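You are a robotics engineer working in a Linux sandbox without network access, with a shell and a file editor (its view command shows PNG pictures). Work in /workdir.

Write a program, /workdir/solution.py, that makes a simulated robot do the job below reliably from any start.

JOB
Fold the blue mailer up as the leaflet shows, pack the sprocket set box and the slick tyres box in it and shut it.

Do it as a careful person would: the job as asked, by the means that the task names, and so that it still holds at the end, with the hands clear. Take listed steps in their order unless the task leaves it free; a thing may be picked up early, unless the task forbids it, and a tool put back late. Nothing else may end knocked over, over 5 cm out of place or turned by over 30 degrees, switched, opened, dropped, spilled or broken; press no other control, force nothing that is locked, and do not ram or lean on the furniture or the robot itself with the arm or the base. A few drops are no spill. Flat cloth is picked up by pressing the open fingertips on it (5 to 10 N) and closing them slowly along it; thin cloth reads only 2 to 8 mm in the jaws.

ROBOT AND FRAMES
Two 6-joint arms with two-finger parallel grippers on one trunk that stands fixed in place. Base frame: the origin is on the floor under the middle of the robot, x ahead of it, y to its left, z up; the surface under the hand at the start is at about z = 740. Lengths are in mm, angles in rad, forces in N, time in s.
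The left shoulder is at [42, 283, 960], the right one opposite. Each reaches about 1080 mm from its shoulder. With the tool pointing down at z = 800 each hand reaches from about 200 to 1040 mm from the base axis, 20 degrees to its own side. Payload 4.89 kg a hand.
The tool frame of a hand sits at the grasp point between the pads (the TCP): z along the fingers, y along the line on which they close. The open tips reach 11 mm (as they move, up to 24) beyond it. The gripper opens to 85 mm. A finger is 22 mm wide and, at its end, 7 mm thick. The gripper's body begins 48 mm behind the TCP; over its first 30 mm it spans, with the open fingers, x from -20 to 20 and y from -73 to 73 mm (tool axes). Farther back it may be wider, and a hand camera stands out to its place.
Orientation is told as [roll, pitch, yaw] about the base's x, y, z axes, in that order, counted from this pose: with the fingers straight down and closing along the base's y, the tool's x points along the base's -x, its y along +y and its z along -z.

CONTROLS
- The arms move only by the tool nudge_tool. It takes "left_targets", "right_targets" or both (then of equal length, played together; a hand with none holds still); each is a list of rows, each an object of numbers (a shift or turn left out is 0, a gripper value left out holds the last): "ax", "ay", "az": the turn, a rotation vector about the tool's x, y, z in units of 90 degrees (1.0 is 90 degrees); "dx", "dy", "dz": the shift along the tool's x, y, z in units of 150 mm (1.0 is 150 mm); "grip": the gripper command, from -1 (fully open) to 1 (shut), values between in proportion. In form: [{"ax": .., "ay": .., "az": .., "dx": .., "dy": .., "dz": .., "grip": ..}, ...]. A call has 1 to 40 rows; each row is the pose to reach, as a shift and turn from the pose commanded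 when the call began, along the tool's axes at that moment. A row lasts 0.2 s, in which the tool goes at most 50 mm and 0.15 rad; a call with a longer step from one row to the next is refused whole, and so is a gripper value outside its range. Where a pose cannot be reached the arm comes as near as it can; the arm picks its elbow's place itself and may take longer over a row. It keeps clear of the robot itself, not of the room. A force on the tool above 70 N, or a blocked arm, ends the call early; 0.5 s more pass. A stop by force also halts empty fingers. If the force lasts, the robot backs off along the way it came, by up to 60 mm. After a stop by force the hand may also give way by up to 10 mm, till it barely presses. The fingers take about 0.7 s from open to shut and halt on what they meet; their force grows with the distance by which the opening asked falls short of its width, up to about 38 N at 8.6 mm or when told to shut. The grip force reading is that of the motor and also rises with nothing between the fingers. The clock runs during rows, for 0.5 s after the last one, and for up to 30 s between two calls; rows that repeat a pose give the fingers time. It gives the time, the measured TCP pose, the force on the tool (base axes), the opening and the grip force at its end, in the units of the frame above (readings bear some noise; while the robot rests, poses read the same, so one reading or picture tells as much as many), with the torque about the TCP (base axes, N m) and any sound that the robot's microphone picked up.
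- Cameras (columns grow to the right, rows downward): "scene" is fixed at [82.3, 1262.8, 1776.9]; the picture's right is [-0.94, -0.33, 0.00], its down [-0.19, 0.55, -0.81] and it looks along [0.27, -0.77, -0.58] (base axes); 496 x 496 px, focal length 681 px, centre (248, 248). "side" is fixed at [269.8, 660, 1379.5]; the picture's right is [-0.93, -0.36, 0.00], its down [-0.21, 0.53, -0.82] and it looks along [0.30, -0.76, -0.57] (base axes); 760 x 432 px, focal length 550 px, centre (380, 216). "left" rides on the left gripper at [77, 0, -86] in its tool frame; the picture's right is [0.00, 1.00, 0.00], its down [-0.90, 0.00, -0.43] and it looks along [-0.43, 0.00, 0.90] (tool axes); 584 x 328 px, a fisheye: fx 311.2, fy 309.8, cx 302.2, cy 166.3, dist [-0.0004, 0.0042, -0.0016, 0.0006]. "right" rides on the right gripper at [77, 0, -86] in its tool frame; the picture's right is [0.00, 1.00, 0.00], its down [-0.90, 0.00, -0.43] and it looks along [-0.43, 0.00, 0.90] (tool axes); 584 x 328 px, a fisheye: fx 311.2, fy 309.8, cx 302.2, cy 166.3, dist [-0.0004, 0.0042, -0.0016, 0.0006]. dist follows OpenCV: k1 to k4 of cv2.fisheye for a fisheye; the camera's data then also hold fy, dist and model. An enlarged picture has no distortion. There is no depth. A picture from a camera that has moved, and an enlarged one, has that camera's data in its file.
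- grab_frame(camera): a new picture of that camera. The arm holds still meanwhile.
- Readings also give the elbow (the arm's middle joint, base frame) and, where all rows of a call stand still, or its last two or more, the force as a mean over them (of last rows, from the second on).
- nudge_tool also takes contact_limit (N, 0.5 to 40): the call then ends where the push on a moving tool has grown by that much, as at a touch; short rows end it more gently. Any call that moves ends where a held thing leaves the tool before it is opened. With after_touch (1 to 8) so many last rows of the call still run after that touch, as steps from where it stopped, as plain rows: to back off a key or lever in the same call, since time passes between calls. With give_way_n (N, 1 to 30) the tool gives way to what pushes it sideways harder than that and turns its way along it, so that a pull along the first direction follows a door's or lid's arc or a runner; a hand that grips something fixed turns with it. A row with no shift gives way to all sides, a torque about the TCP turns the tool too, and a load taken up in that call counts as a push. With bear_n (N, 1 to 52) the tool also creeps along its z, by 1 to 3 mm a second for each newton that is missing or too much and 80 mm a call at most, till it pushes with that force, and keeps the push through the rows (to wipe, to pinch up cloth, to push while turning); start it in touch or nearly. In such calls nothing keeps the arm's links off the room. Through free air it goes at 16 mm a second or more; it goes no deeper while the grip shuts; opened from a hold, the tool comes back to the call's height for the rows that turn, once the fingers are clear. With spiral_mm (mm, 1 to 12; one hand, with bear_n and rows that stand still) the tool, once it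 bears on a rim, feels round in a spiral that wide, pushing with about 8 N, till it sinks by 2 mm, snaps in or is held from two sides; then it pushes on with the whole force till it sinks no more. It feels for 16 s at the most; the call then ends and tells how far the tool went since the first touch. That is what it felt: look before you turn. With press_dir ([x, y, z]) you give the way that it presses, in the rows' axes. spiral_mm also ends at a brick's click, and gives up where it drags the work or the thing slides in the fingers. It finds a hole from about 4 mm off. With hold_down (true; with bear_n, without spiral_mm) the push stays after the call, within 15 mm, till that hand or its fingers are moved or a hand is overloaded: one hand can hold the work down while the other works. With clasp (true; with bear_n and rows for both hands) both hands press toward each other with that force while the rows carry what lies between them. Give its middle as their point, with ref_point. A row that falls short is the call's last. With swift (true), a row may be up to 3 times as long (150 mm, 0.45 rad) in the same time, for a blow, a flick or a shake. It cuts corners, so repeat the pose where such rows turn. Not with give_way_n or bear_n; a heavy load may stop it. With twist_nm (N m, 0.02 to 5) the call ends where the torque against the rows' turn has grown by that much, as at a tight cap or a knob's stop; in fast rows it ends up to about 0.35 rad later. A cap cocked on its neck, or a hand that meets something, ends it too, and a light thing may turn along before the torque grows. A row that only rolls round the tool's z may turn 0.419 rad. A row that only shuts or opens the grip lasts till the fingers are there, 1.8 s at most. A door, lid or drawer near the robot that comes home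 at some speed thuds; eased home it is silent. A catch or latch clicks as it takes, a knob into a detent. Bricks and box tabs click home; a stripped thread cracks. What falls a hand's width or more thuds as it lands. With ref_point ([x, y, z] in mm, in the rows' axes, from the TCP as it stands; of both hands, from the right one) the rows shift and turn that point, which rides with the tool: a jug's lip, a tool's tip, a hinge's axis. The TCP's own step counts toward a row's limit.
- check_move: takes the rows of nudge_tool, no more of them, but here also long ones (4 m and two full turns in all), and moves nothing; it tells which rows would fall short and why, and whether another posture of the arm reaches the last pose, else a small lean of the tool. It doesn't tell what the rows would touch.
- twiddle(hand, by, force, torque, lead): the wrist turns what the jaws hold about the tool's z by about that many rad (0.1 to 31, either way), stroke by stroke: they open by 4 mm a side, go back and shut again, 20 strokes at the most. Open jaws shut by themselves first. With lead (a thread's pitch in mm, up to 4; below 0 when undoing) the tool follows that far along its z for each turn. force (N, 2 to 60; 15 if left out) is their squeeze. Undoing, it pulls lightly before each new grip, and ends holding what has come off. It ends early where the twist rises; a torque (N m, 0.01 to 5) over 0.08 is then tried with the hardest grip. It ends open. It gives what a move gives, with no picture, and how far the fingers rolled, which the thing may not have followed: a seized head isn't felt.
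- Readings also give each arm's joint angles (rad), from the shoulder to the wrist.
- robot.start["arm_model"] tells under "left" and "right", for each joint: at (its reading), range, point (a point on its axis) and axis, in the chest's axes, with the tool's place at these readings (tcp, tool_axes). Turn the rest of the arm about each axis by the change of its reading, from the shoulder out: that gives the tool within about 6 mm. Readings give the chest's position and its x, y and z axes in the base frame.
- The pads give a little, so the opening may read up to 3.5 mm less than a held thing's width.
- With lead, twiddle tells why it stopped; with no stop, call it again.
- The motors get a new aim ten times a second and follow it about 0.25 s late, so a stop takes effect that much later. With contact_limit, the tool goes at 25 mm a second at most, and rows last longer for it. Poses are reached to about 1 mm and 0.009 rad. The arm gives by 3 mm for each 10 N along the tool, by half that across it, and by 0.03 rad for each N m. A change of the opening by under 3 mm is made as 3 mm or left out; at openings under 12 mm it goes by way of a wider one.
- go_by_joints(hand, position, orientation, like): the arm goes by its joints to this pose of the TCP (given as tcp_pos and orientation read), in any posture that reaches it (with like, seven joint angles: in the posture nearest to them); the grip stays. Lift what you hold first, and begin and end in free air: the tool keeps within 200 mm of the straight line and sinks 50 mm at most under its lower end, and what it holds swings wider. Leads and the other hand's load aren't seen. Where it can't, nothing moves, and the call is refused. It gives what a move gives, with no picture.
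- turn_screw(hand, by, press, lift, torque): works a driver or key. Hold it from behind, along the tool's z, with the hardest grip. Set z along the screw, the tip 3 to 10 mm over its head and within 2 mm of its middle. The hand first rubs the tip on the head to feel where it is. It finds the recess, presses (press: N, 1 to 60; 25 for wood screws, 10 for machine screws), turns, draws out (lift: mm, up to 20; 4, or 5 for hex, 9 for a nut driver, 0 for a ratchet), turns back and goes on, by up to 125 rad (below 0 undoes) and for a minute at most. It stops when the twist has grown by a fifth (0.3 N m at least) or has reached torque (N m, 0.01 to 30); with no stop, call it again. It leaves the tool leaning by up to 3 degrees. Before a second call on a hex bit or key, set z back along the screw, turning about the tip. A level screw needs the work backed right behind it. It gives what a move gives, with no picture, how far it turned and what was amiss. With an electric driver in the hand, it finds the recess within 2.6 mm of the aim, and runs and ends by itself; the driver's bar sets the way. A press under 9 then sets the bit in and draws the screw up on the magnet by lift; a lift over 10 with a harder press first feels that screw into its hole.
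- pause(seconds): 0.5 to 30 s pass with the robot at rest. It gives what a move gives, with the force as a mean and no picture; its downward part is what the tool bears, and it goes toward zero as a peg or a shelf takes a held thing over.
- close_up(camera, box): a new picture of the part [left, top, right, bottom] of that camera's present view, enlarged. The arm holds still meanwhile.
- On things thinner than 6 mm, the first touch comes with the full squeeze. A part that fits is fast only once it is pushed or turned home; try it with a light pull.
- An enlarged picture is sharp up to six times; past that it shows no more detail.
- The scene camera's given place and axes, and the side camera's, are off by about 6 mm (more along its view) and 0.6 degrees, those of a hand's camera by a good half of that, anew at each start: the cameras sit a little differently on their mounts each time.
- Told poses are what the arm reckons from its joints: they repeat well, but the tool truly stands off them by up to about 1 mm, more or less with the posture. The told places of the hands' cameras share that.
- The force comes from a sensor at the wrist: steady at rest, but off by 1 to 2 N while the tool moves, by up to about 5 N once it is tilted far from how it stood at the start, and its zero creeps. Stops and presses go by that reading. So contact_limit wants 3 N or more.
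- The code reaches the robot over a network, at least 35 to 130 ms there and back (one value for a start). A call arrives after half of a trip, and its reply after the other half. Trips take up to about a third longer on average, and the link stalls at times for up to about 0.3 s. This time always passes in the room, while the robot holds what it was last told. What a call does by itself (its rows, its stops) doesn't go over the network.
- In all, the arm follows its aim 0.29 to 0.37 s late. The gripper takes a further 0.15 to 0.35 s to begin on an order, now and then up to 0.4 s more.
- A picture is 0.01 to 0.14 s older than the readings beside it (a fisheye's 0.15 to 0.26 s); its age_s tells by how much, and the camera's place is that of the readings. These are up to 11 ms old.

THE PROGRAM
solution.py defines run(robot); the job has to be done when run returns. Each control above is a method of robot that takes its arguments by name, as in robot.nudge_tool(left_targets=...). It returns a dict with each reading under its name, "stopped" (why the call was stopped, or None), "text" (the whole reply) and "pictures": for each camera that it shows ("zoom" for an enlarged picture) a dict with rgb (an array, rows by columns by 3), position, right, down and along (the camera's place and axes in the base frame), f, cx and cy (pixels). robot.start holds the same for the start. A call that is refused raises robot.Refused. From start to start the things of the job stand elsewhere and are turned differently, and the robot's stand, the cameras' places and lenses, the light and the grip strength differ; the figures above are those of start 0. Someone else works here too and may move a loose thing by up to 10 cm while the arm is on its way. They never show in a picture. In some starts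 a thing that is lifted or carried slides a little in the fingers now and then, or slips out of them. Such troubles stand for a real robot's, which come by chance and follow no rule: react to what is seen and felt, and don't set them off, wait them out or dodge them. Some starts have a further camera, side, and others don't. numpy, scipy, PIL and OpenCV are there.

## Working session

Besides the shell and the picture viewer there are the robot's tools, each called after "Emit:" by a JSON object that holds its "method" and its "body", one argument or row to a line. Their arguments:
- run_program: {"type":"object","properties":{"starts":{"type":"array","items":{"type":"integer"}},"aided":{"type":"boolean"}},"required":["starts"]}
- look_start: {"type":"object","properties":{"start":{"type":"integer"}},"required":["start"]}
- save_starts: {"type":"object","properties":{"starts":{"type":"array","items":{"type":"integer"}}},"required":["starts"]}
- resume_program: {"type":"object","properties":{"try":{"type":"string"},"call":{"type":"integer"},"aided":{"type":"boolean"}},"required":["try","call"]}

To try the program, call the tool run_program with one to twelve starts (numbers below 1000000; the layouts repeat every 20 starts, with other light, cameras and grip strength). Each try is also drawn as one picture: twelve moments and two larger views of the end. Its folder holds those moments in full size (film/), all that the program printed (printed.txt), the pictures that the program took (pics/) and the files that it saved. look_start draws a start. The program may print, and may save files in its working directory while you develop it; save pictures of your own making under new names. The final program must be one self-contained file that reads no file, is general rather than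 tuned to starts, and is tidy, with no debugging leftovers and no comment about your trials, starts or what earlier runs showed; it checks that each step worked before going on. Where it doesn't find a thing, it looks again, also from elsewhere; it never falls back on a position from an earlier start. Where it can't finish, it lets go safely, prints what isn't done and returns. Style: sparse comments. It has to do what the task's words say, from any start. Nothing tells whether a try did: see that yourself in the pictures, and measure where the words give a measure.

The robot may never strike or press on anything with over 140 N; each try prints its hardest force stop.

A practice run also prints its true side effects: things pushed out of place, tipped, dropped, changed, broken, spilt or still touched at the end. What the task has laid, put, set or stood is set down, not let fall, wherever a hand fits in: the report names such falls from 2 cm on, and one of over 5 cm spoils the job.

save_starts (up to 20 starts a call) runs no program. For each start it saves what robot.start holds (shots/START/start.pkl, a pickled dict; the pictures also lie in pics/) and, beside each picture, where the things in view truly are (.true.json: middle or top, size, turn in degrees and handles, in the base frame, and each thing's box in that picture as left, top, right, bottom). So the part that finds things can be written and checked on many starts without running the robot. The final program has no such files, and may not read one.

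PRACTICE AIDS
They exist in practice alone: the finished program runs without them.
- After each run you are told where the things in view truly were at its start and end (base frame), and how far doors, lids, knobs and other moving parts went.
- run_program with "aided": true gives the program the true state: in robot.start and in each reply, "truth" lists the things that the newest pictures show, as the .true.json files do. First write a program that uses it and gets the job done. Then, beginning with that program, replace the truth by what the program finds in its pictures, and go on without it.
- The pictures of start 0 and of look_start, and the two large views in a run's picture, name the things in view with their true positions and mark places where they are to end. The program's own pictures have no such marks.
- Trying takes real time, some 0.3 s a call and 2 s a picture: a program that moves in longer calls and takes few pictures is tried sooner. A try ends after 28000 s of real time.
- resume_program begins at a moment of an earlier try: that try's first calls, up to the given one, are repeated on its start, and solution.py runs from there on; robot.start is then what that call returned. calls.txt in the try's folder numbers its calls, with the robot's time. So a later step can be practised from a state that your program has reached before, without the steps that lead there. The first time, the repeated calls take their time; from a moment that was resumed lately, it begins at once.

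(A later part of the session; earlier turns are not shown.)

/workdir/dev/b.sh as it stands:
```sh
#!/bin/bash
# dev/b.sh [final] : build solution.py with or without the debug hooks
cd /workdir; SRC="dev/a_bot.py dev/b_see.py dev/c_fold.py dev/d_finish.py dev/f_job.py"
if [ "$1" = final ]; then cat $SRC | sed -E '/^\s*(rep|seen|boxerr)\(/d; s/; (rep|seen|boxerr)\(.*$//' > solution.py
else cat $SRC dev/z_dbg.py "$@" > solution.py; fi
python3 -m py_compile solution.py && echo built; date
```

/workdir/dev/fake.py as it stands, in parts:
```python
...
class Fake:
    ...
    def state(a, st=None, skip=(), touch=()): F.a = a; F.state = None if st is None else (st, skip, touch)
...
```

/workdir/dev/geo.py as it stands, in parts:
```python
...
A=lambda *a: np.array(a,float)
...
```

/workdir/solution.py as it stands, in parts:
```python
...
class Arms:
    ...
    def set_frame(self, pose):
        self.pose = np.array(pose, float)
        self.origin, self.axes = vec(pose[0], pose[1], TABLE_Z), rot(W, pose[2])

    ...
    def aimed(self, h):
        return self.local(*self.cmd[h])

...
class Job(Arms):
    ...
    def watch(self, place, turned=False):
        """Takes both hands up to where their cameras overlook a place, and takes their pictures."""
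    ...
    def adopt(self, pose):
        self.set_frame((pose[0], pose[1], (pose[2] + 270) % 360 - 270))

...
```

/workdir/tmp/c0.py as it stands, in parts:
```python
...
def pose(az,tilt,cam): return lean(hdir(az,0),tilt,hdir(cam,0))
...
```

```bash
cd /workdir; cat dev/f_job.py dev/z_dbg.py dev/fake.py
```

```text
class Unfinished(Exception):
    pass


def watch_pose(s, turned):
    R = aim(90 - 90 * s, 10, s * U) if turned else aim(90 - s * 62, 31)
    return vec(s * 265, 0, 370) + R @ vec(-77, 0, 86 + TIP), R, -1


def room(points):
    """How far these points (u, v) keep off the place that the blank and the hands need."""
    u, v = np.abs(points[:, 0]), points[:, 1]
    return min(np.maximum(u - half, np.abs(v - middle) - deep).min()
               for half, middle, deep in ((290, 0, 22), (226, 25, 95), (216, 100, 170)))


class Job(Arms):
    """Keeps track of the mailer and the boxes; the work frame is the mailer's: u to its right, v toward its lid."""

    def __init__(self, robot):
        super().__init__(robot)
        self.mounts = {h: np.zeros(6) for h in HANDS}
        self.state, self.angles = dict.fromkeys(PANELS, 0), dict.fromkeys(PANELS, 0)
        self.boxes, self.shots = {}, {}

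    def pictures(self, *hands):
        return {h: self.call('grab_frame', camera=h)['pictures'][h] for h in hands}

    def views(self, pictures, middle):
        return [View(picture, self.mounts[h], middle) for h, picture in pictures.items()]

    def watch(self, place, turned=False):
        """Takes both hands up to where their cameras overlook a place, and takes their pictures."""
        pose = self.pose
        self.set_frame((np.clip(place[0], 360, 660), np.clip(place[1], -200, 200), -90))
        try:
            self.move({hand(s): [watch_pose(s, turned)] for s in (-1, 1)}, step=46, turn=.14, dwell=.4)
        finally:
            self.set_frame(pose)
        self.shots = self.pictures(*HANDS)
        return self.shots

    def adopt(self, pose):
        self.set_frame((pose[0], pose[1], (pose[2] + 270) % 360 - 270))

    def locate(self, states):
        """Finds the mailer and gives the number of the state that it is in; a later one must fit clearly better."""
        for k, shift in enumerate(((0, 0), (0, 0), (120, 0), (-100, 0), (0, 170), (0, -170))):
            place = self.pose + vec(*shift, 0)
            views = self.views(self.watch(place), place)
            scope = (280, range(-180, 180, 8)) if k else ()
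            fits = [fit_mailer(views, place, {**self.state, **state}, *scope) for state in states]
            best = int(np.argmax([fit[0] - 250 * (n > 0) for n, fit in enumerate(fits)]))
            area, share, pose, angles = fits[best]; seen(self, fits, best)
            if area > 15000 and share > .55:
                self.adopt(pose)
                self.state.update(states[best])
                self.angles = angles
                if np.linalg.norm((pose - place)[:2]) < 70 or k == 5:
                    return best
                return self.locate(states)
        raise Unfinished('the mailer is not to be seen')

    def glance(self, hands):
        area, share, pose, _ = fit_mailer(self.views(self.pictures(*hands), self.pose), self.pose, self.angles); seen(self, [(area, share, pose, _)], 0)
        return pose if area > 6000 and share > .5 else self.pose

    def confirm(self, *hands):
        if np.abs(self.glance(hands) - self.pose).max() > 8:
            raise Trouble('the mailer has been moved')

    def refresh(self, h):
        pose = self.glance([h])
        if np.abs(pose - self.pose).max() > 8:
            self.adopt(pose)

    def calibrate(self):
        """Finds the flat blank, and from four views of it how the hand cameras truly sit on their mounts."""
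        self.set_frame((520, 0, -90))
        for _ in range(4):
            self.locate([{}])
            pictures = [self.shots, self.watch(self.pose, True)]
            views = [view for shots in pictures for view in self.views(shots, self.pose)]
            fits = [fit_mailer(pair, self.pose, {}) for pair in (views[:2], views[2:])]
            if np.abs(fits[0][2] - fits[1][2]).max() < 14:
                x = settle(views, lambda x: (x[:3], {}, [x[3:9], x[9:]] * 2), [*self.pose, *[0] * 12],
                           [50, 50, 20, *[3.5, 3.5, 3.5, .35, .35, .35] * 2], (14, 10, 7, 5, 4, 3, 3, 3))
                self.adopt(x[:3])
                self.mounts, self.shots = dict(zip(HANDS, (x[3:9], x[9:]))), pictures[0]; seen(self, [(0, 0, x[:3], {})], 0); rep(self, f'mounts{x[3:]}')
                return
        raise Unfinished('the mailer does not lie still')

    def beside(self, pose):
        """A box's middle and its long direction in the work frame."""
        along = rot(W, pose[2] - self.pose[2]) @ U
        return (vec(pose[0], pose[1], TABLE_Z) - self.origin) @ self.axes, along * (1 if along[1] > 0 else -1)

    def footprint(self, name):
        """Points all over a box, in the base frame."""
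        pose, size = self.boxes[name], BOXES[name][1]
        grid = np.mgrid[-.5:.5:7j, -.5:.5:5j].reshape(2, -1).T * size[:2]
        return np.pad(grid, ((0, 0), (0, 1))) @ rot(W, pose[2]).T + vec(pose[0], pose[1], TABLE_Z)

    def holds(self, pose):
        return bool((np.abs(self.beside(pose)[0][:2]) < (70, 48)).all())

    def find_box(self, name, floor=None):
        """Looks for a box in the mailer (on this floor), then on the table, and then again from elsewhere."""
        for shift in (None, (130, 0), (-100, 0), (0, 180), (0, -180), (240, 0)):
            shots = self.watch(self.pose[:2] + shift) if shift else self.shots
            fits = []
            for h, picture in shots.items():
                under = picture['position'] * vec(1, 1, 0) + U * 40
                fits.append(fit_box(self.views({h: picture}, under), name, under, 330))
            fits = [fit for fit in fits if floor is None or not self.holds(fit[1])]
            if floor is not None:
                fits.append(fit_box(self.views(shots, self.pose), name, self.pose, 50, floor))
            score, pose = max(fits, key=lambda fit: fit[0]); rep(self, f'{name}{[round(f[0], 2) for f in fits]}')
            if score > .6:
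                self.boxes[name] = pose; boxerr(self, name)
                if shift:
                    self.watch(self.pose)
                return
        raise Unfinished(f'the {name} is not to be seen')

    def expect_gap(self, h, width, what):
        if not max(1.5, width - 4.5) < self.gap(h) < width + 3.5:
            raise Trouble(f'the {h} hand does not hold the {what} as it should')

    def plan(self):
        """Where the blank is to be folded: square to the robot, in easy reach and clear of the boxes."""
        points = np.vstack([self.footprint(name) for name in BOXES])
        x0 = np.clip(self.pose[0], 420, 650)
        spots = [(x, y) for x in np.arange(max(400, x0 - 70), x0 - 19, 5) for y in range(-130, 131, 5) if abs(y) < 1.3 * (x - 378)]
        return vec(*max(spots, key=lambda p: min(25, room(np.c_[p[1] - points[:, 1], points[:, 0] - p[0]]))
                        - .03 * abs(p[1]) + .03 * p[0]), -90)

    def step(self, what, work, states=({},), done=None):
        """Does the work till a look shows the mailer in the first of the states, or till done() holds."""
        for _ in range(4):
            rep(self, '== ' + what)
            try:
                work()
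            except Trouble as trouble:
                print(f'{what}: {trouble}')
                self.let_go()
            if self.locate(states) == 0 and (done is None or done()):
                return
        raise Unfinished(f'{what} did not work')


def fold_tray(a):
    for name in BOXES:
        a.find_box(name)
    goal, s = a.plan(), -1 if a.pose[2] > -90 else 1; rep(a, f'goal{goal}')
    front = [{'front wall': angle, 'left front ear': ear, 'right front ear': ear} for angle, ear in ((87, -18), (55, 0), (24, 0), (0, 0))]
    a.step('Folding the front wall', lambda: front_wall(a), front, lambda: a.angles['front wall'] > 75)
    a.step('Turning the blank', lambda: square_up(a, s, goal), done=lambda: (np.abs(a.pose - goal) < (20, 20, 7)).all())
    for name in BOXES:
        def is_clear():
            a.find_box(name)
            return room((a.footprint(name) - a.origin) @ a.axes) > -4
        if not is_clear():
            a.step(f'Moving the {name} aside', lambda: move_aside(a, name), done=is_clear)
    back = [{'back wall': angle, 'base': tipped} for angle, tipped in ((76, 0), (48, 0), (28, 28), (0, 0))]
    a.step('Folding the back wall', lambda: back_wall(a, s), back, lambda: a.angles['back wall'] > 60)
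    for k in (s, -s):
        states = [{hand(k) + ' front ear': f, hand(k) + ' back ear': b} for f in (90, -10) for b in (90, 0)]
        a.step(f'Folding the {hand(k)} ears', lambda: ears(a, k), states)
    for k in (-s, s):
        parts = [hand(k) + part for part in (' outer wall', ' wall top', ' inner wall')]
        states = [dict(zip(parts, angles)) for angles in ((90, 92, 88), (52, 45, 50), (45, 0, 0), (0, 0, 0))]
        states[0].update({'front wall': 89, 'back wall': 88})
        a.step(f'Rolling the {hand(k)} side wall', lambda: side_wall(a, k), states)
    return s


def pack_boxes(a):
    floor = 3
    for name, (_, size) in BOXES.items():
        def is_packed():
            a.find_box(name, floor)
            points = (a.footprint(name) - a.origin) @ a.axes
            return a.holds(a.boxes[name]) and np.abs(points[:, 0]).max() < 60 and points[:, 1].min() > -45
        a.find_box(name, floor)
        a.step(f'Packing the {name}', lambda: pack(a, name, floor), done=is_packed)
        floor += size[2]


def close_lid(a, s):
    states = [{hand(-s) + ' wing': wing, 'tuck flap': flap} for wing in (93, 0) for flap in (61, 0)]
    a.step(f'Folding the {hand(-s)} wing and the tuck flap', lambda: wing_and_flap(a, -s), states)
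    a.step(f'Folding the {hand(s)} wing', lambda: last_wing(a, s), [{hand(s) + ' wing': wing} for wing in (92, 0)])
    states = [{'lid': lid, 'tuck flap': flap} for lid, flap in ((91, 88), (72, 100), (50, 62), (20, 62), (0, 62))]
    a.step('Shutting the lid', lambda: shut(a, s), states)


def run(robot):
    a = Job(robot)
    try:
        a.calibrate()
        s = fold_tray(a)
        pack_boxes(a)
        close_lid(a, s)
        print('The mailer is folded, packed and shut.')
    except (Trouble, Unfinished) as reason:
        a.let_go()
        print(f'The job is not done: {reason}.')


import time, builtins, pickle
np.set_printoptions(precision=1, suppress=True, linewidth=200)
LOG = open('log.txt', 'w'); TRUTH = {}; NC = [0]; QUIET = [False]; LAST = {}; RESUME = None
def print(*a):
    if QUIET[0]: return
    LOG.write(' '.join(' '.join(str(x) for x in a).replace('[ ', '[').replace('[ ', '[').split()) + '\n'); LOG.flush()
def upd(r):
    for t in r.get('truth', []) or []: TRUTH[t['name'].replace('blue mailer ', '')] = t
ab = lambda k: ''.join(w[0] for w in k.split()).upper()
def ang():
    ks = ['front wall', 'back wall', 'lid', 'tuck flap'] + [a + ' ' + b for a in ('left', 'right') for b in ('front ear', 'back ear', 'outer wall', 'wall top', 'inner wall', 'lid wing')]
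    o = []
    for k in ks:
        if k in TRUTH and abs(TRUTH[k]['now'] - LAST.get(k, 0)) > 1.4: o.append(f"{ab(k)}{TRUTH[k]['now']:.0f}"); LAST[k] = TRUTH[k]['now']
    return ' '.join(o)
def rep(a, tag, *hs):
    m = TRUTH.get('blue mailer'); t = f"{tag} #{NC[0]} t{a.read['time_s']:.0f}"
    for h in hs: t += f" {h[0].upper()}{a.at(h)} F{a.force(h).round().astype(int)}" + (f" g{a.gap(h):.1f}" if a.gap(h) > 1 else '')
    if m: t += f" M{((np.array(m['centre']) - a.origin) @ a.axes).round().astype(int)} {(m['yaw'] - a.pose[2] + 180) % 360 - 180:.0f} {m['tilt']} " + ang()
    print(t)
def seen(a, fits, best):
    area, share, pose, angles = fits[best]; m = TRUTH.get('blue mailer')
    t = f"  see {best} {area:.0f} {share:.2f} {[round(f[0] - area) for f in fits if f is not fits[best]] or ''} {pose}"
    if m: t += f" err{vec(*(pose[:2] - m['centre'][:2]), (pose[2] - m['yaw'] + 180) % 360 - 180)}"
    print(t, *[f"{ab(k)}{angles[k]:.0f}" + (f"/{TRUTH[k]['now']:.0f}" if k in TRUTH else '') for k in ('front wall', 'back wall', 'lid', 'tuck flap') if k in angles])
def boxerr(a, name):
    p, m = a.boxes[name], TRUTH.get(name)
    print('  box', p, f"err{vec(*(p[:2] - m['centre'][:2]), (p[2] - m['yaw'] + 90) % 180 - 90)}" if m else '')
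class Proxy:
    def __init__(s, robot):
        s.r, s.old, s.n = robot, [], 0
        if RESUME:
            with open(f'/workdir/runs/{RESUME[0]}/replies.pkl', 'rb') as f: s.old = [pickle.load(f) for _ in range(RESUME[1] + 1)]
        s.start = s.old[0] if s.old else robot.start; s.Refused = robot.Refused
        s.f = open('replies.pkl', 'wb'); pickle.dump(s.start, s.f); upd(s.start)
    def __getattr__(s, name):
        def f(**k):
            s.n += 1; NC[0] = s.n; QUIET[0] = s.n < len(s.old) - 1
            r = s.old[s.n] if s.n < len(s.old) else getattr(s.r, name)(**k)
            pickle.dump(r, s.f); s.f.flush(); upd(r)
            x = [l for l in r['text'].split('\n') if not l.startswith(('stops so far', 'time_s', 'left_', 'right_', 'chest', 'left joints', 'right joints')) and 'as much as was asked' not in l and l.strip()]
            if x and name not in ('close_up', 'grab_frame'): print('   !', s.n, str(x)[:90])
            return r
        return f
_run = run
def run(robot): _run(Proxy(robot))
"""python3 dev/fake.py starts... : kinematic dry run of solution.py; prints worst margins between rep() calls"""
import sys, json, glob, pickle, builtins, os
sys.path.insert(0, '/workdir/dev')
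from geo import *
from multiprocessing import Pool
def truth(i):
    T = {}
    for f in glob.glob(f'/workdir/shots/{i}/pics/*.true.json'):
        d = json.load(open(f)); d = d if isinstance(d, list) else d.get('things', d)
        for t in d: T[t['name']] = t
    return T
D = np.diag([-1., 1., -1.])
class Fake:
    Refused = RuntimeError
    def __init__(s, i):
        s.start = pickle.load(open(f'/workdir/shots/{i}/start.pkl', 'rb')); s.T = truth(i); s.start['truth'] = [s.T[k] for k in ('blue mailer', 'sprocket set box', 'slick tyres box')]
        s.AM = s.start['arm_model']; s.q = {h: np.array(s.AM[h]['at'], float) for h in ('left', 'right')}; s.t = 0
        s.pose = {h: (np.array(s.start[h + '_tcp_pos'], float), Rot.from_euler('xyz', s.start[h + '_orientation']).as_matrix() @ D) for h in s.q}
        s.g = {h: -1. for h in s.q}; s.worst = {}; s.state = None; s.a = None; s.n = 0
        c = s.T['blue mailer']['centre']
        s.env = {'table': box((c[0] + 300, 0, 730), (500, 900, 10)), 'leaf': np.array([(c[0] + 275 + v, c[1] + u, 740 + z) for u in (-330, 330) for v, z in ((0, 0), (140, 265), (193, 0))]), 'pole': cyl((0, 0, 700), (0, 0, 1500), 30)}
        for k in ('sprocket set box', 'slick tyres box'): s.env[k[:5]] = box(s.T[k]['centre'], np.array(s.T[k]['size']) / 2, rt((0, 0, 1), s.T[k]['yaw']))
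    def note(s, k, v, what=''):
        if k not in s.worst or v < s.worst[k][0]: s.worst[k] = (v, what)
    def parts(s, h):
        p, R = s.pose[h]; P = {k: v @ R.T + p for k, v in hand((1 - s.g[h]) * 42.5).items()}; P.update(links(s.AM[h], s.q[h])); return P
    def check(s, hs):
        P = {h: s.parts(h) for h in s.q}
        for d, k, l in nearest(P['left'], P['right'], 30)[:1]: s.note('LR', d, f'{k}/{l}')
        for h in hs:
            E = s.env
            for d, k, l in nearest({k: v for k, v in P[h].items() if k[:3] != 'pad'}, {'table': E['table']}, 6)[:1]: s.note(h[0] + 'T', d, k)
            for d, k, l in nearest(P[h], {k: v for k, v in E.items() if k != 'table'}, 15)[:1]: s.note(h[0] + 'E', d, f'{k}/{l}')
            if s.state is not None:
                M = {k: v @ s.a.axes.T + s.a.origin for k, v in mailer(**s.state[0]).items() if k not in s.state[1]}
                for d, k, l in nearest({k: v for k, v in P[h].items()}, M, 6, skip=[('pad', x) for x in s.state[2]])[:1]: s.note(h[0] + 'M', d, f'{k}/{l}')
    def reply(s, stop=None):
        r = {'stopped': stop, 'text': '', 'time_s': s.t, 'truth': []}
        for h, (p, R) in s.pose.items():
            r.update({h + '_tcp_pos': p.copy(), h + '_orientation': Rot.from_matrix(R @ D).as_euler('xyz'), h + '_ft_force': [0, 0, 0], h + '_torque': [0, 0, 0], h + '_finger_gap': max((1 - s.g[h]) * 42.5, 0), h + '_finger_force': 0})
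        return r
    def pause(s, seconds): s.t += seconds; return s.reply()
    def nudge_tool(s, left_targets=None, right_targets=None, **o):
        rows = {h: r for h, r in (('left', left_targets), ('right', right_targets)) if r}; p0 = dict(s.pose); n = len(list(rows.values())[0]); stop = None
        assert 1 <= n <= 40 and all(len(r) == n for r in rows.values())
        if 'contact_limit' in o and n > 2: n -= 2; stop = 'as much as was asked'
        for k in range(n):
            moved = []
            for h, r in rows.items():
                r = r[k]; p, R = p0[h]; p = p + R @ A(r['dx'], r['dy'], r['dz']) * 150; R = R @ Rot.from_rotvec(A(r['ax'], r['ay'], r['az']) * np.pi / 2).as_matrix()
                dp, dr = np.linalg.norm(p - s.pose[h][0]), Rot.from_matrix(R.T @ s.pose[h][1]).magnitude()
                if dp > 50 or dr > .15: s.note('ROW', -dp, f'{dr:.2f}')
                if dp + dr > 1e-3 or s.g[h] != r['grip']: moved.append(h)
                q, e = ik(s.AM[h], p, R, s.q[h]); s.q[h] = q; s.pose[h] = p, R; s.g[h] = r['grip']
                rg = np.array(s.AM[h]['range']); mg = np.minimum(q - rg[:, 0], rg[:, 1] - q); mg[2] = 9
                if mg.min() < .25: s.note(h[0] + 'J', round(mg.min(), 2), f'q{mg.argmin()}')
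                if e > 1: s.note(h[0] + 'IK', -round(e))
                if abs(np.sin(q[5])) < .3: s.note(h[0] + 'S', round(abs(np.sin(q[5])), 2))
                if q[3] < .45: s.note(h[0] + 'el', round(q[3], 2))
            s.t += .2
            if moved: s.check(moved)
        s.t += .7
        return s.reply(stop)
def one(i):
    os.chdir('/workdir/tmp'); F = Fake(i); G = {}; exec(open('/workdir/solution.py').read(), G); out = []
    def rep(a, tag, *h):
        F.a = a
        if F.worst: out.append(f'{tag}: ' + ' '.join(f'{k}{v}{"(" + w + ")" if w else ""}' for k, (v, w) in F.worst.items()))
        F.worst = {}
    def state(a, st=None, skip=(), touch=()): F.a = a; F.state = None if st is None else (st, skip, touch)
    tf = G['tframe']; first = [1]
    def tframe(a):
        if first: first.pop(); tf(a)
    G.update(rep=rep, snap=lambda *a, **k: None, need=lambda *a: None, print=lambda *a: out.append(' '.join(map(str, a))), state=state, tframe=tframe, FAKE=F)
    G['run'](F)
    return f'== {i} t{F.t:.0f} ' + '; '.join(out)
if __name__ == '__main__':
    with Pool(min(os.cpu_count(), len(sys.argv) - 1)) as p:
        for o in p.imap(one, [int(x) for x in sys.argv[1:]]): print(o, flush=True)
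```

```bash
cd /workdir; cat dev/geo.py; cat dev/last.sh dev/sheet.py dev/hist.py; ls runs | tail -5; ls runs/032
```

```text
import numpy as np, cv2, pickle
from scipy.spatial.transform import Rotation as Rot
A=lambda *a: np.array(a,float)
def rt(axis,deg): a=np.array(axis,float); return Rot.from_rotvec(a/np.linalg.norm(a)*np.radians(deg)).as_matrix()
def box(c,h,R=np.eye(3)): return np.array([np.array(c,float)+R@(np.array(h)*[i,j,k]) for i in(-1,1) for j in(-1,1) for k in(-1,1)])
def cyl(a,b,r,n=12):
    a=np.array(a,float);b=np.array(b,float);d=(b-a)/np.linalg.norm(b-a);e=np.cross(d,[.3,.5,.81]);e/=np.linalg.norm(e);f=np.cross(d,e)
    ring=np.array([r*(np.cos(t)*e+np.sin(t)*f) for t in np.arange(n)*2*np.pi/n]); return np.vstack([a+ring,b+ring])
def slab(yz,hx,r=0):
    o=[(0,0)] if r==0 else [(r*np.cos(t),r*np.sin(t)) for t in np.arange(8)*np.pi/4]
    return np.array([(x,y+a,z+b) for y,z in yz for a,b in o for x in(-hx,hx)])
def hand(gap):
    """convex parts in the tool frame"""
    y=gap/2-5.65; z=np.sqrt(57.5**2-y*y); J=A(13.2+y,-77.5+z); tip=z-33.1; K=J+A(18,-6.5)
    t=0.8*(85.3-gap)/85.3; D=A(30.6+31.5*np.cos(t)+3.76*np.sin(t),-83.5+31.5*np.sin(t)-3.76*np.cos(t))
    P={}
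    for s,n in((1,'+'),(-1,'-')):
        m=A(1,s,1)
        P['pad'+n]=slab([(gap/2,tip),(gap/2+7.3,tip),(gap/2,tip-37.5),(gap/2+7.3,tip-37.5)],11)*m
        P['fol'+n]=np.vstack([slab([J,K],13.5,5.5),slab([(gap/2+7.3,tip-30),(gap/2+3,tip-37)],9)])*m
        P['spr'+n]=slab([J,(13.2,-77.5)],19.5,5.5)*m
        P['cou'+n]=slab([K,D],13,6)*m
        P['drv'+n]=slab([D,(30.6,-83.5)],12,7)*m
    P['palm']=np.vstack([box((0,0,-77),(20,38,8)),cyl((0,0,-90),(0,0,-94),37)])
    P['body']=cyl((0,0,-92),(0,0,-142),38)
    P['ft']=cyl((0,0,-142),(0,0,-190),39)
    P['cam']=box((82,0,-97),(12,12,12),rt((0,1,0),-25.5))
    P['stalk']=cyl((35,0,-119),(75,0,-100),6)
    P['plug']=box((-45,0,-103),(8,14,15))
    return P
def arm(model,q):
    """joint points and tool pose for joint angles q (7)"""
    pts=np.array(model['point'],float); ax=np.array(model['axis'],float); tcp=np.array(model['tcp'],float); T=np.array(model['tool_axes'],float).T
    for i in range(7):
        if i==2: continue
        R=Rot.from_rotvec(ax[i]*(q[i]-model['at'][i])).as_matrix(); o=pts[i].copy()
        pts[i+1:]=(pts[i+1:]-o)@R.T+o; ax[i+1:]=ax[i+1:]@R.T; tcp=R@(tcp-o)+o; T=R@T
    return pts+[0,0,960],ax,tcp+[0,0,960],T
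def ik(model,p,R,q):
    q=np.array(q,float)
    for _ in range(60):
        pts,ax,t,T=arm(model,q); e=np.r_[p-t,200*Rot.from_matrix(R@T.T).as_rotvec()]
        if np.abs(e).max()<.05: break
        J=np.array([np.r_[np.cross(ax[i],t-pts[i]),200*ax[i]] for i in range(7)]).T
        d=J.T@np.linalg.solve(J@J.T+25*np.eye(6),e); q+=d*min(1,.3/np.abs(d).max())
    return q,np.abs(e).max()
def links(model,q):
    p,ax,t,T=arm(model,q); h=-T[:,2]; wc=t+h*242; m=(p[5]-wc)/100; n=(p[4]-p[5])/127
    return {'w3':cyl(wc-h*60,wc+h*58,42),'w2':cyl(wc,p[5]+m*58,42),'w1':cyl(p[5],p[4]+n*55,42),'fore':cyl(p[4],p[3],46),'elbow':cyl(p[3]+n*65,p[3]-n*190,60)}
def poly(pts): return np.array([(u,v,z) for u,v in pts for z in(0,3)],float)
def rect(u0,u1,v0,v1): return [(u0,v0),(u1,v0),(u1,v1),(u0,v1)]
def mailer(**a):
    P={}; I=(np.eye(3),np.zeros(3))
    def hinge(par,piv,axis,deg):
        R=rt(axis,deg); o=A(piv[0],piv[1],1.5); return par[0]@R,par[0]@(o-R@o)+par[1]
    def add(n,T,pts): P[n]=poly(pts)@T[0].T+T[1]
    g=lambda k:a.get(k,0)
    add('base',I,rect(-83,83,-51.5,51.5))
    F=hinge(I,(0,-51.5),(-1,0,0),g('FW')); add('FW',F,rect(-80.5,80.5,-114,-51.5))
    B=hinge(I,(0,51.5),(1,0,0),g('BW')); add('BW',B,rect(-80.5,80.5,51.5,114.5))
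    L=hinge(B,(0,114.5),(1,0,0),g('L')); add('L',L,rect(-72,72,114.5,214))
    T=hinge(L,(0,214),(1,0,0),g('TF')); add('TF',T,[(-67,214),(67,214),(67,250),(61,264),(47,270),(-47,270),(-61,264),(-67,250)])
    for s,n in((1,'R'),(-1,'L')):
        m=lambda pts,k=1:[(s*u,k*v) for u,v in pts]; ax=(0,-s,0)
        ear=[(80,54.5),(123,54.5),(127,59),(127,96),(102,111),(80,112)]
        add(n+'FE',hinge(F,(s*80,0),ax,g(n+'FE')),m(ear,-1)); add(n+'BE',hinge(B,(s*80,0),ax,g(n+'BE')),m(ear))
        add(n+'LW',hinge(L,(s*72,0),ax,g(n+'LW')),m([(72,117),(82,119),(95,126),(110,140),(125,159),(125,188),(72,207)]))
        O=hinge(I,(s*83.2,0),ax,g(n+'OW')); add(n+'OW',O,m(rect(83.2,146.3,-53,53)))
        Tp=hinge(O,(s*146.3,0),ax,g(n+'WT')); add(n+'WT',Tp,m(rect(146.3,153,-49,49)))
        add(n+'IW',hinge(Tp,(s*153,0),ax,g(n+'IW')),m([(153,-49),(213.7,-45.5),(217,-9),(217,9),(213.7,45.5),(153,49)]))
    return P
def dist(a,b,it=40):
    """GJK-like (Frank-Wolfe/Gilbert) distance of two convex point sets; <=0.3 means touching"""
    x=a.mean(0)-b.mean(0); lo=0
    for _ in range(it):
        n=np.linalg.norm(x)
        if n<.2: return 0.
        s=a[np.argmin(a@x)]-b[np.argmax(b@x)]; lo=max(lo,s@x/n)
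        if n-lo<.3: break
        d=s-x; x=x+d*np.clip(-(x@d)/(d@d),0,1)
    return lo
def nearest(P,Q,lim=25,skip=()):
    out=[]
    for k,a in P.items():
        for l,b in Q.items():
            if np.max(np.maximum(a.min(0)-b.max(0),b.min(0)-a.max(0)))>lim or (k[:3],l) in skip: continue
            d=dist(a,b,150)
            if d<lim: out.append((round(d),k,l))
    return sorted(out)
def draw(parts,az,el,c=(0,0,80),s=1.4,size=560):
    from scipy.spatial import ConvexHull
    R=rt((1,0,0),el-90)@rt((0,0,1),-az); im=np.full((size,size,3),235,np.uint8); zb=np.full((size,size),-1e9)
    for v,col in parts:
        q=(v-c)@R.T; H=ConvexHull(q,qhull_options='QJ'); xy=np.c_[size/2+q[:,0]*s,size/2-q[:,1]*s]
        for f,e in zip(H.simplices,H.equations):
            if e[2]<=1e-3: continue
            m=np.zeros((size,size),np.uint8); cv2.fillConvexPoly(m,np.round(xy[f]).astype(np.int32),1); yy,xx=np.nonzero(m)
            z=np.clip(-(e[0]*(xx-size/2)/s+e[1]*(size/2-yy)/s+e[3])/e[2],q[f,2].min(),q[f,2].max()); k=z>zb[yy,xx]; zb[yy[k],xx[k]]=z[k]
            im[yy[k],xx[k]]=np.array(col)*(.45+.55*max(0,e[:3]@A(.35,.5,.79)))
    return im

def placed(tip,R,gap=0):
    o=np.array(tip,float)-R[:,2]*24
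    return {k:v@R.T+o for k,v in hand(gap).items()}
TABLE={'table':box((0,0,-10),(600,600,10))}
#!/bin/bash
date; d=$(ls -d /workdir/runs/* | tail -1); echo $d; cat $d/log.txt
import sys,glob,cv2,numpy as np,os
d=sorted(glob.glob('/workdir/runs/*'))[-1] if len(sys.argv)<2 or sys.argv[1]=='-' else glob.glob('/workdir/runs/'+sys.argv[1]+'*')[0]
f=[x for x in sorted(glob.glob(d+'/pics/*.png')) if not os.path.basename(x).startswith('000_')]
if len(sys.argv)>2: f=eval('f['+sys.argv[2]+']')
S=int(sys.argv[3]) if len(sys.argv)>3 else 480
C=max(1,min(len(f),1920//S))
ims=[]
for x in f:
    im=cv2.imread(x); k=S/max(im.shape[:2]); im=cv2.resize(im,None,fx=k,fy=k,interpolation=cv2.INTER_AREA)
    im=(255*(im/255.)**0.75).astype(np.uint8)
    o=np.zeros((S,S,3),np.uint8); o[:im.shape[0],:im.shape[1]]=im[:S,:S]; cv2.putText(o,os.path.basename(x)[:-4],(4,16),0,.55,(0,255,255),2); ims.append(o)
while len(ims)%C: ims.append(ims[0]*0)
cv2.imwrite('/workdir/tmp/sheet.png',np.vstack([np.hstack(ims[i:i+C]) for i in range(0,len(ims),C)])); print(d,len(f))
import pickle,sys,glob,numpy as np
f=open(glob.glob(f'/workdir/runs/{sys.argv[1]}*')[0]+'/replies.pkl','rb'); R=[]
while True:
    try: R.append(pickle.load(f))
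    except EOFError: break
a,b=map(int,sys.argv[2].split(':')); ks=sys.argv[3].split(',')
ab=lambda k:''.join(w[0] for w in k.replace('blue mailer ','').split()).upper()
for n in range(a,min(b,len(R))):
    T={ab(t['name']):t for t in R[n].get('truth',[]) if 'now' in t}
    print(n,R[n].get('time_s'),' '.join(f"{k}{T[k]['now']}" for k in ks if k in T), '|', [l for l in R[n]['text'].split('\n') if 'sound' in l or 'click' in l or 'heard' in l])
028_start13
029_start13
030_start13
031_start13
032_start13ls: cannot access 'runs/032': No such file or directory
```

View /workdir/start0/pics/000_scene.png

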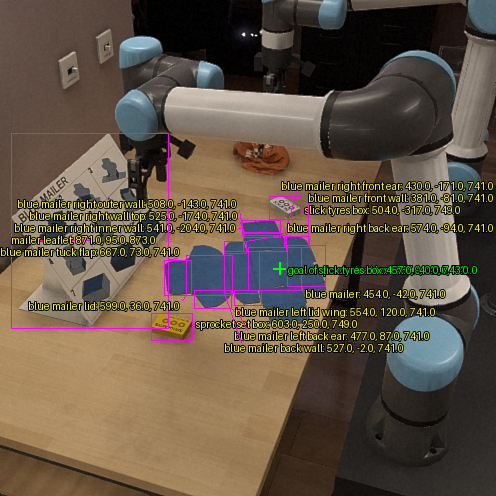

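```bash
cd /workdir; python3 - <<'E'
s=open('dev/fake.py').read()
a=s.index('def one(i):'); b=s.index("if __name__")
new='''AB = lambda k: ''.join(w[0] for w in k.replace(' wing', ' lid wing').split()).upper()
def one(i):
    os.chdir('/workdir/tmp'); F = Fake(i); G = {}; exec(open('/workdir/solution.py').read(), G); out = []
    def flush(tag):
        if F.worst: out.append(f'{tag}: ' + ' '.join(f'{k}{v}{"(" + w + ")" if w else ""}' for k, (v, w) in F.worst.items()))
        F.worst = {}
    def rep(a, tag, *h):
        F.a = a
        if tag.startswith('goal'): out.append(tag)
        flush(tag.split('-')[0][:14] if tag.startswith('touch') else tag[:14])
        if not tag.startswith('=='): F.state = None
    def setstate(a): F.a = a; F.state = ({AB(k): v for k, v in a.state.items()}, (), ())
    J = G['Job']; m = F.T['blue mailer']
    def locate(a, states):
        a.state.update(states[0]); a.angles = dict(a.state); setstate(a); a.watch(a.pose); flush('watch'); return 0
    def calibrate(a):
        a.set_frame((520, 0, -90)); a.watch(a.pose); a.adopt((*m['centre'][:2], m['yaw'])); a.watch(a.pose); a.watch(a.pose, True); flush('calib')
        for k in G['BOXES']: a.boxes[k] = A(*F.T[k]['centre'][:2], F.T[k]['yaw'])
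    def confirm(a, *h): flush('confirm'); F.state = None
    sd = G['set_down']
    def set_down(a, h, tip, width):
        k = [k for k, v in G['BOXES'].items() if v[1][1] == width][0]; R = a.aimed(h)[1]; al = -R[:, 0] * A(1, 1, 0)
        c = a.origin + a.axes @ (tip + al * 11); a.boxes[k] = A(c[0], c[1], a.pose[2] + np.degrees(np.arctan2(al[1], al[0])))
        return sd(a, h, tip, width)
    pk = G['pick']
    def pick(a, name, floor):
        F.env.pop(name[:5], None); return pk(a, name, floor)
    J.locate, J.calibrate, J.confirm, J.refresh = locate, calibrate, confirm, confirm
    J.find_box = J.expect_gap = J.views = J.pictures = lambda *a, **k: None
    G.update(rep=rep, boxerr=lambda *a: None, print=lambda *a: out.append(' '.join(map(str, a))), fit_box=lambda v, n, p, *a: (.9, p), set_down=set_down, pick=pick)
    G['_run'](F)
    return f'== {i} t{F.t:.0f} n{F.n} ' + '; '.join(out)
'''
s=s[:a]+new+s[b:]
s=s.replace("        if 'contact_limit' in o and n > 2: n -= 2; stop = 'as much as was asked'\n","""        if o.get('contact_limit', 9) < 5 and n > 2: n -= 2; stop = 'as much as was asked'
        s.n += 1
        if o.get('bear_n') == 13:
            for h in rows: p0[h] = p0[h][0] + p0[h][1] @ np.array(o['press_dir']) * 9, p0[h][1]
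""")
open('dev/fake.py','w').write(s)
E
dev/b.sh; time python3 dev/fake.py 13 17
```

```text
built
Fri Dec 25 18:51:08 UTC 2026
== 13 t485 n201 goal[430. -15. -90.]; ear: rJ0.24(q3); The mailer is folded, packed and shut.
== 17 t486 n201 goal[415.   0. -90.]; ear: lJ0.22(q3); ear: lE9(drv+/sproc); ear: rJ0.22(q3); ear: rE8(drv-/slick); The mailer is folded, packed and shut.
real	0m13.859s
user	0m27.079s
sys	0m0.132s
```

```bash
cd /workdir; time python3 dev/fake.py 0 1 2 3 4 5 6 7 8 9 10 11 12 14 15 16 18 19 | sed 's/; The mailer is folded, packed and shut.//'
```

```text
== 0 t484 n201 goal[405. -20. -90.]; ear: lJ0.23(q3); ear: rJ0.17(q3); ear: rE14(cou-/slick)
== 1 t485 n201 goal[485. -55. -90.]; ear: rE13(drv-/slick)
== 2 t487 n201 goal[400. -15. -90.]; confirm: LR26(cou-/drv+); ear: rJ0.17(q3); ear: lJ0.21(q3); ear: lE9(cou+/sproc); down: lE8(cou-/sproc)
== 3 t484 n201 goal[440.   0. -90.]
== 4 t484 n201 goal[522.  20. -90.]; ear: lE9(drv+/sproc)
== 5 t485 n201 goal[514.   0. -90.]
== 6 t485 n201 goal[527. -30. -90.]; ear: lE10(drv+/sproc)
== 7 t487 n201 goal[459.  70. -90.]; ear: lJ0.25(q3); ear: lE10(drv+/sproc); ear: rE11(drv-/slick)
== 8 t486 n201 goal[513.   0. -90.]
== 9 t485 n201 goal[400.   0. -90.]; ear: rJ0.19(q3); ear: lJ0.19(q3)
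== 10 t484 n201 goal[545. -55. -90.]; ear: lE14(drv+/sproc)
== 11 t485 n201 goal[400. -25. -90.]; ear: rJ0.16(q3); ear: rE12(drv-/slick); ear: lJ0.22(q3)
== 12 t488 n201 goal[400.  25. -90.]; under: lE5(plug/leaf); ear: lJ0.16(q3); ear: lE14(drv+/sproc); ear: rJ0.22(q3); down: rE10(cou+/slick); down: lE13(cou-/sproc)
== 14 t488 n201 goal[620.   5. -90.]; ear: rE14(drv-/slick)
== 15 t489 n201 goal[415.   0. -90.]; ear: rJ0.22(q3); ear: lJ0.22(q3)
== 16 t484 n201 goal[ 490. -130.  -90.]
== 18 t484 n201 goal[560. -55. -90.]; ear: lE11(drv+/sproc)
== 19 t484 n201 goal[523.  10. -90.]; ear: rE10(drv-/slick); down: lE14(cou-/sproc)
real	1m58.237s
user	3m54.981s
sys	0m0.140s
```

Emit:
{"method": "run_program", "body": {
  "starts": [0],
  "aided": true
}}

```text
start 0: the program ran to its end; ended at 540 s after 268 calls; force stops 0; side effects: none; picture: runs/033_start0/film.png
truly, at the start (base frame, mm): blue mailer middle [454.0, -42.0, 741.0], turned -62.0 degrees; sprocket set box middle [603.0, 250.0, 749.0], turned -1.0 degrees; blue mailer inside top [457.0, -40.0, 743.0], turned -62.0 degrees; slick tyres box middle [504.0, -317.0, 749.0], turned -33.0 degrees; blue mailer right inner wall middle [541.0, -204.0, 741.0], turned to -0.0 degrees (shut 90.0, open 0.0); blue mailer right wall top middle [525.0, -174.0, 741.0], turned to -0.0 degrees (shut 90.0, open 0.0); mailer leaflet middle [871.0, 95.0, 873.0], turned -90.0 degrees; blue mailer left lid wing middle [554.0, 120.0, 741.0], turned to 0.0 degrees (shut 90.0, open 0.0); blue mailer tuck flap middle [667.0, 73.0, 741.0], turned to -0.0 degrees (shut 90.0, open 0.0); blue mailer right outer wall middle [508.0, -143.0, 741.0], turned to -0.0 degrees (shut 90.0, open 0.0); blue mailer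 right front ear middle [430.0, -171.0, 741.0], turned to -0.0 degrees (shut 90.0, open 0.0); blue mailer lid middle [599.0, 36.0, 741.0], turned to -0.0 degrees (shut 90.0, open 0.0); blue mailer right back ear middle [574.0, -94.0, 741.0], turned to 0.0 degrees (shut 90.0, open 0.0); blue mailer left back ear middle [477.0, 87.0, 741.0], turned to 0.0 degrees (shut 90.0, open 0.0); blue mailer back wall middle [527.0, -2.0, 741.0], turned to -0.0 degrees (shut 90.0, open 0.0); blue mailer front wall middle [381.0, -81.0, 741.0], turned to 0.0 degrees (shut 90.0, open 0.0)
truly, at the end (base frame, mm): blue mailer middle [419.0, -15.0, 741.0], turned -89.0 degrees; sprocket set box middle [425.0, -15.0, 752.0], turned 1.0 degrees; blue mailer inside top [423.0, -15.0, 743.0], turned -89.0 degrees; slick tyres box middle [421.0, -15.0, 770.0], turned 0.0 degrees; blue mailer left wall top middle [418.0, 65.0, 804.0], turned to 93.3 degrees (shut 90.0, open 0.0); blue mailer right wall top middle [420.0, -96.0, 804.0], turned to 94.0 degrees (shut 90.0, open 0.0); blue mailer left back ear middle [447.0, 65.0, 771.0], turned to 89.5 degrees (shut 90.0, open 0.0); blue mailer right back ear middle [448.0, -95.0, 771.0], turned to 89.9 degrees (shut 90.0, open 0.0); blue mailer right outer wall middle [420.0, -99.0, 773.0], turned to 89.6 degrees (shut 90.0, open 0.0); blue mailer left outer wall middle [418.0, 68.0, 773.0], turned to 89.6 degrees (shut 90.0, open 0.0); blue mailer left lid wing middle [419.0, 55.0, 780.0], turned to 93.4 degrees (shut 90.0, open 0.0); blue mailer right lid wing middle [421.0, -86.0, 780.0], turned to 93.2 degrees (shut 90.0, open 0.0); blue mailer left inner wall middle [418.0, 61.0, 773.0], turned to 86.1 degrees (shut 90.0, open 0.0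); blue mailer right inner wall middle [420.0, -92.0, 773.0], turned to 85.4 degrees (shut 90.0, open 0.0); blue mailer right front ear middle [391.0, -96.0, 772.0], turned to 89.8 degrees (shut 90.0, open 0.0); blue mailer left front ear middle [389.0, 64.0, 772.0], turned to 89.4 degrees (shut 90.0, open 0.0)
truly, parts that move: blue mailer right inner wall turns from 90 (shut) to 0 (open) degrees: -0 at the start, -0 to 107.9 on the way, 85.4 at the end; blue mailer right wall top turns from 90 (shut) to 0 (open) degrees: -0 at the start, -1.5 to 96.8 on the way, 94 at the end; blue mailer left lid wing turns from 90 (shut) to 0 (open) degrees: 0 at the start, 0 to 161 on the way, 93.4 at the end; blue mailer tuck flap turns from 90 (shut) to 0 (open) degrees: -0 at the start, -0 to 121.1 on the way, 89 at the end; blue mailer right outer wall turns from 90 (shut) to 0 (open) degrees: -0 at the start, -0 to 90.5 on the way, 89.6 at the end; blue mailer right front ear turns from 90 (shut) to 0 (open) degrees: -0 at the start, -42 to 158.9 on the way, 89.8 at the end; blue mailer lid turns from 90 (shut) to 0 (open) degrees: -0 at the start, -4.7 to 90.6 on the way, 90.6 at the end; blue mailer right back ear turns from 90 (shut) to 0 (open) degrees: 0 at the start, -16.5 to 161.1 on the way, 89.9 at the end
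```

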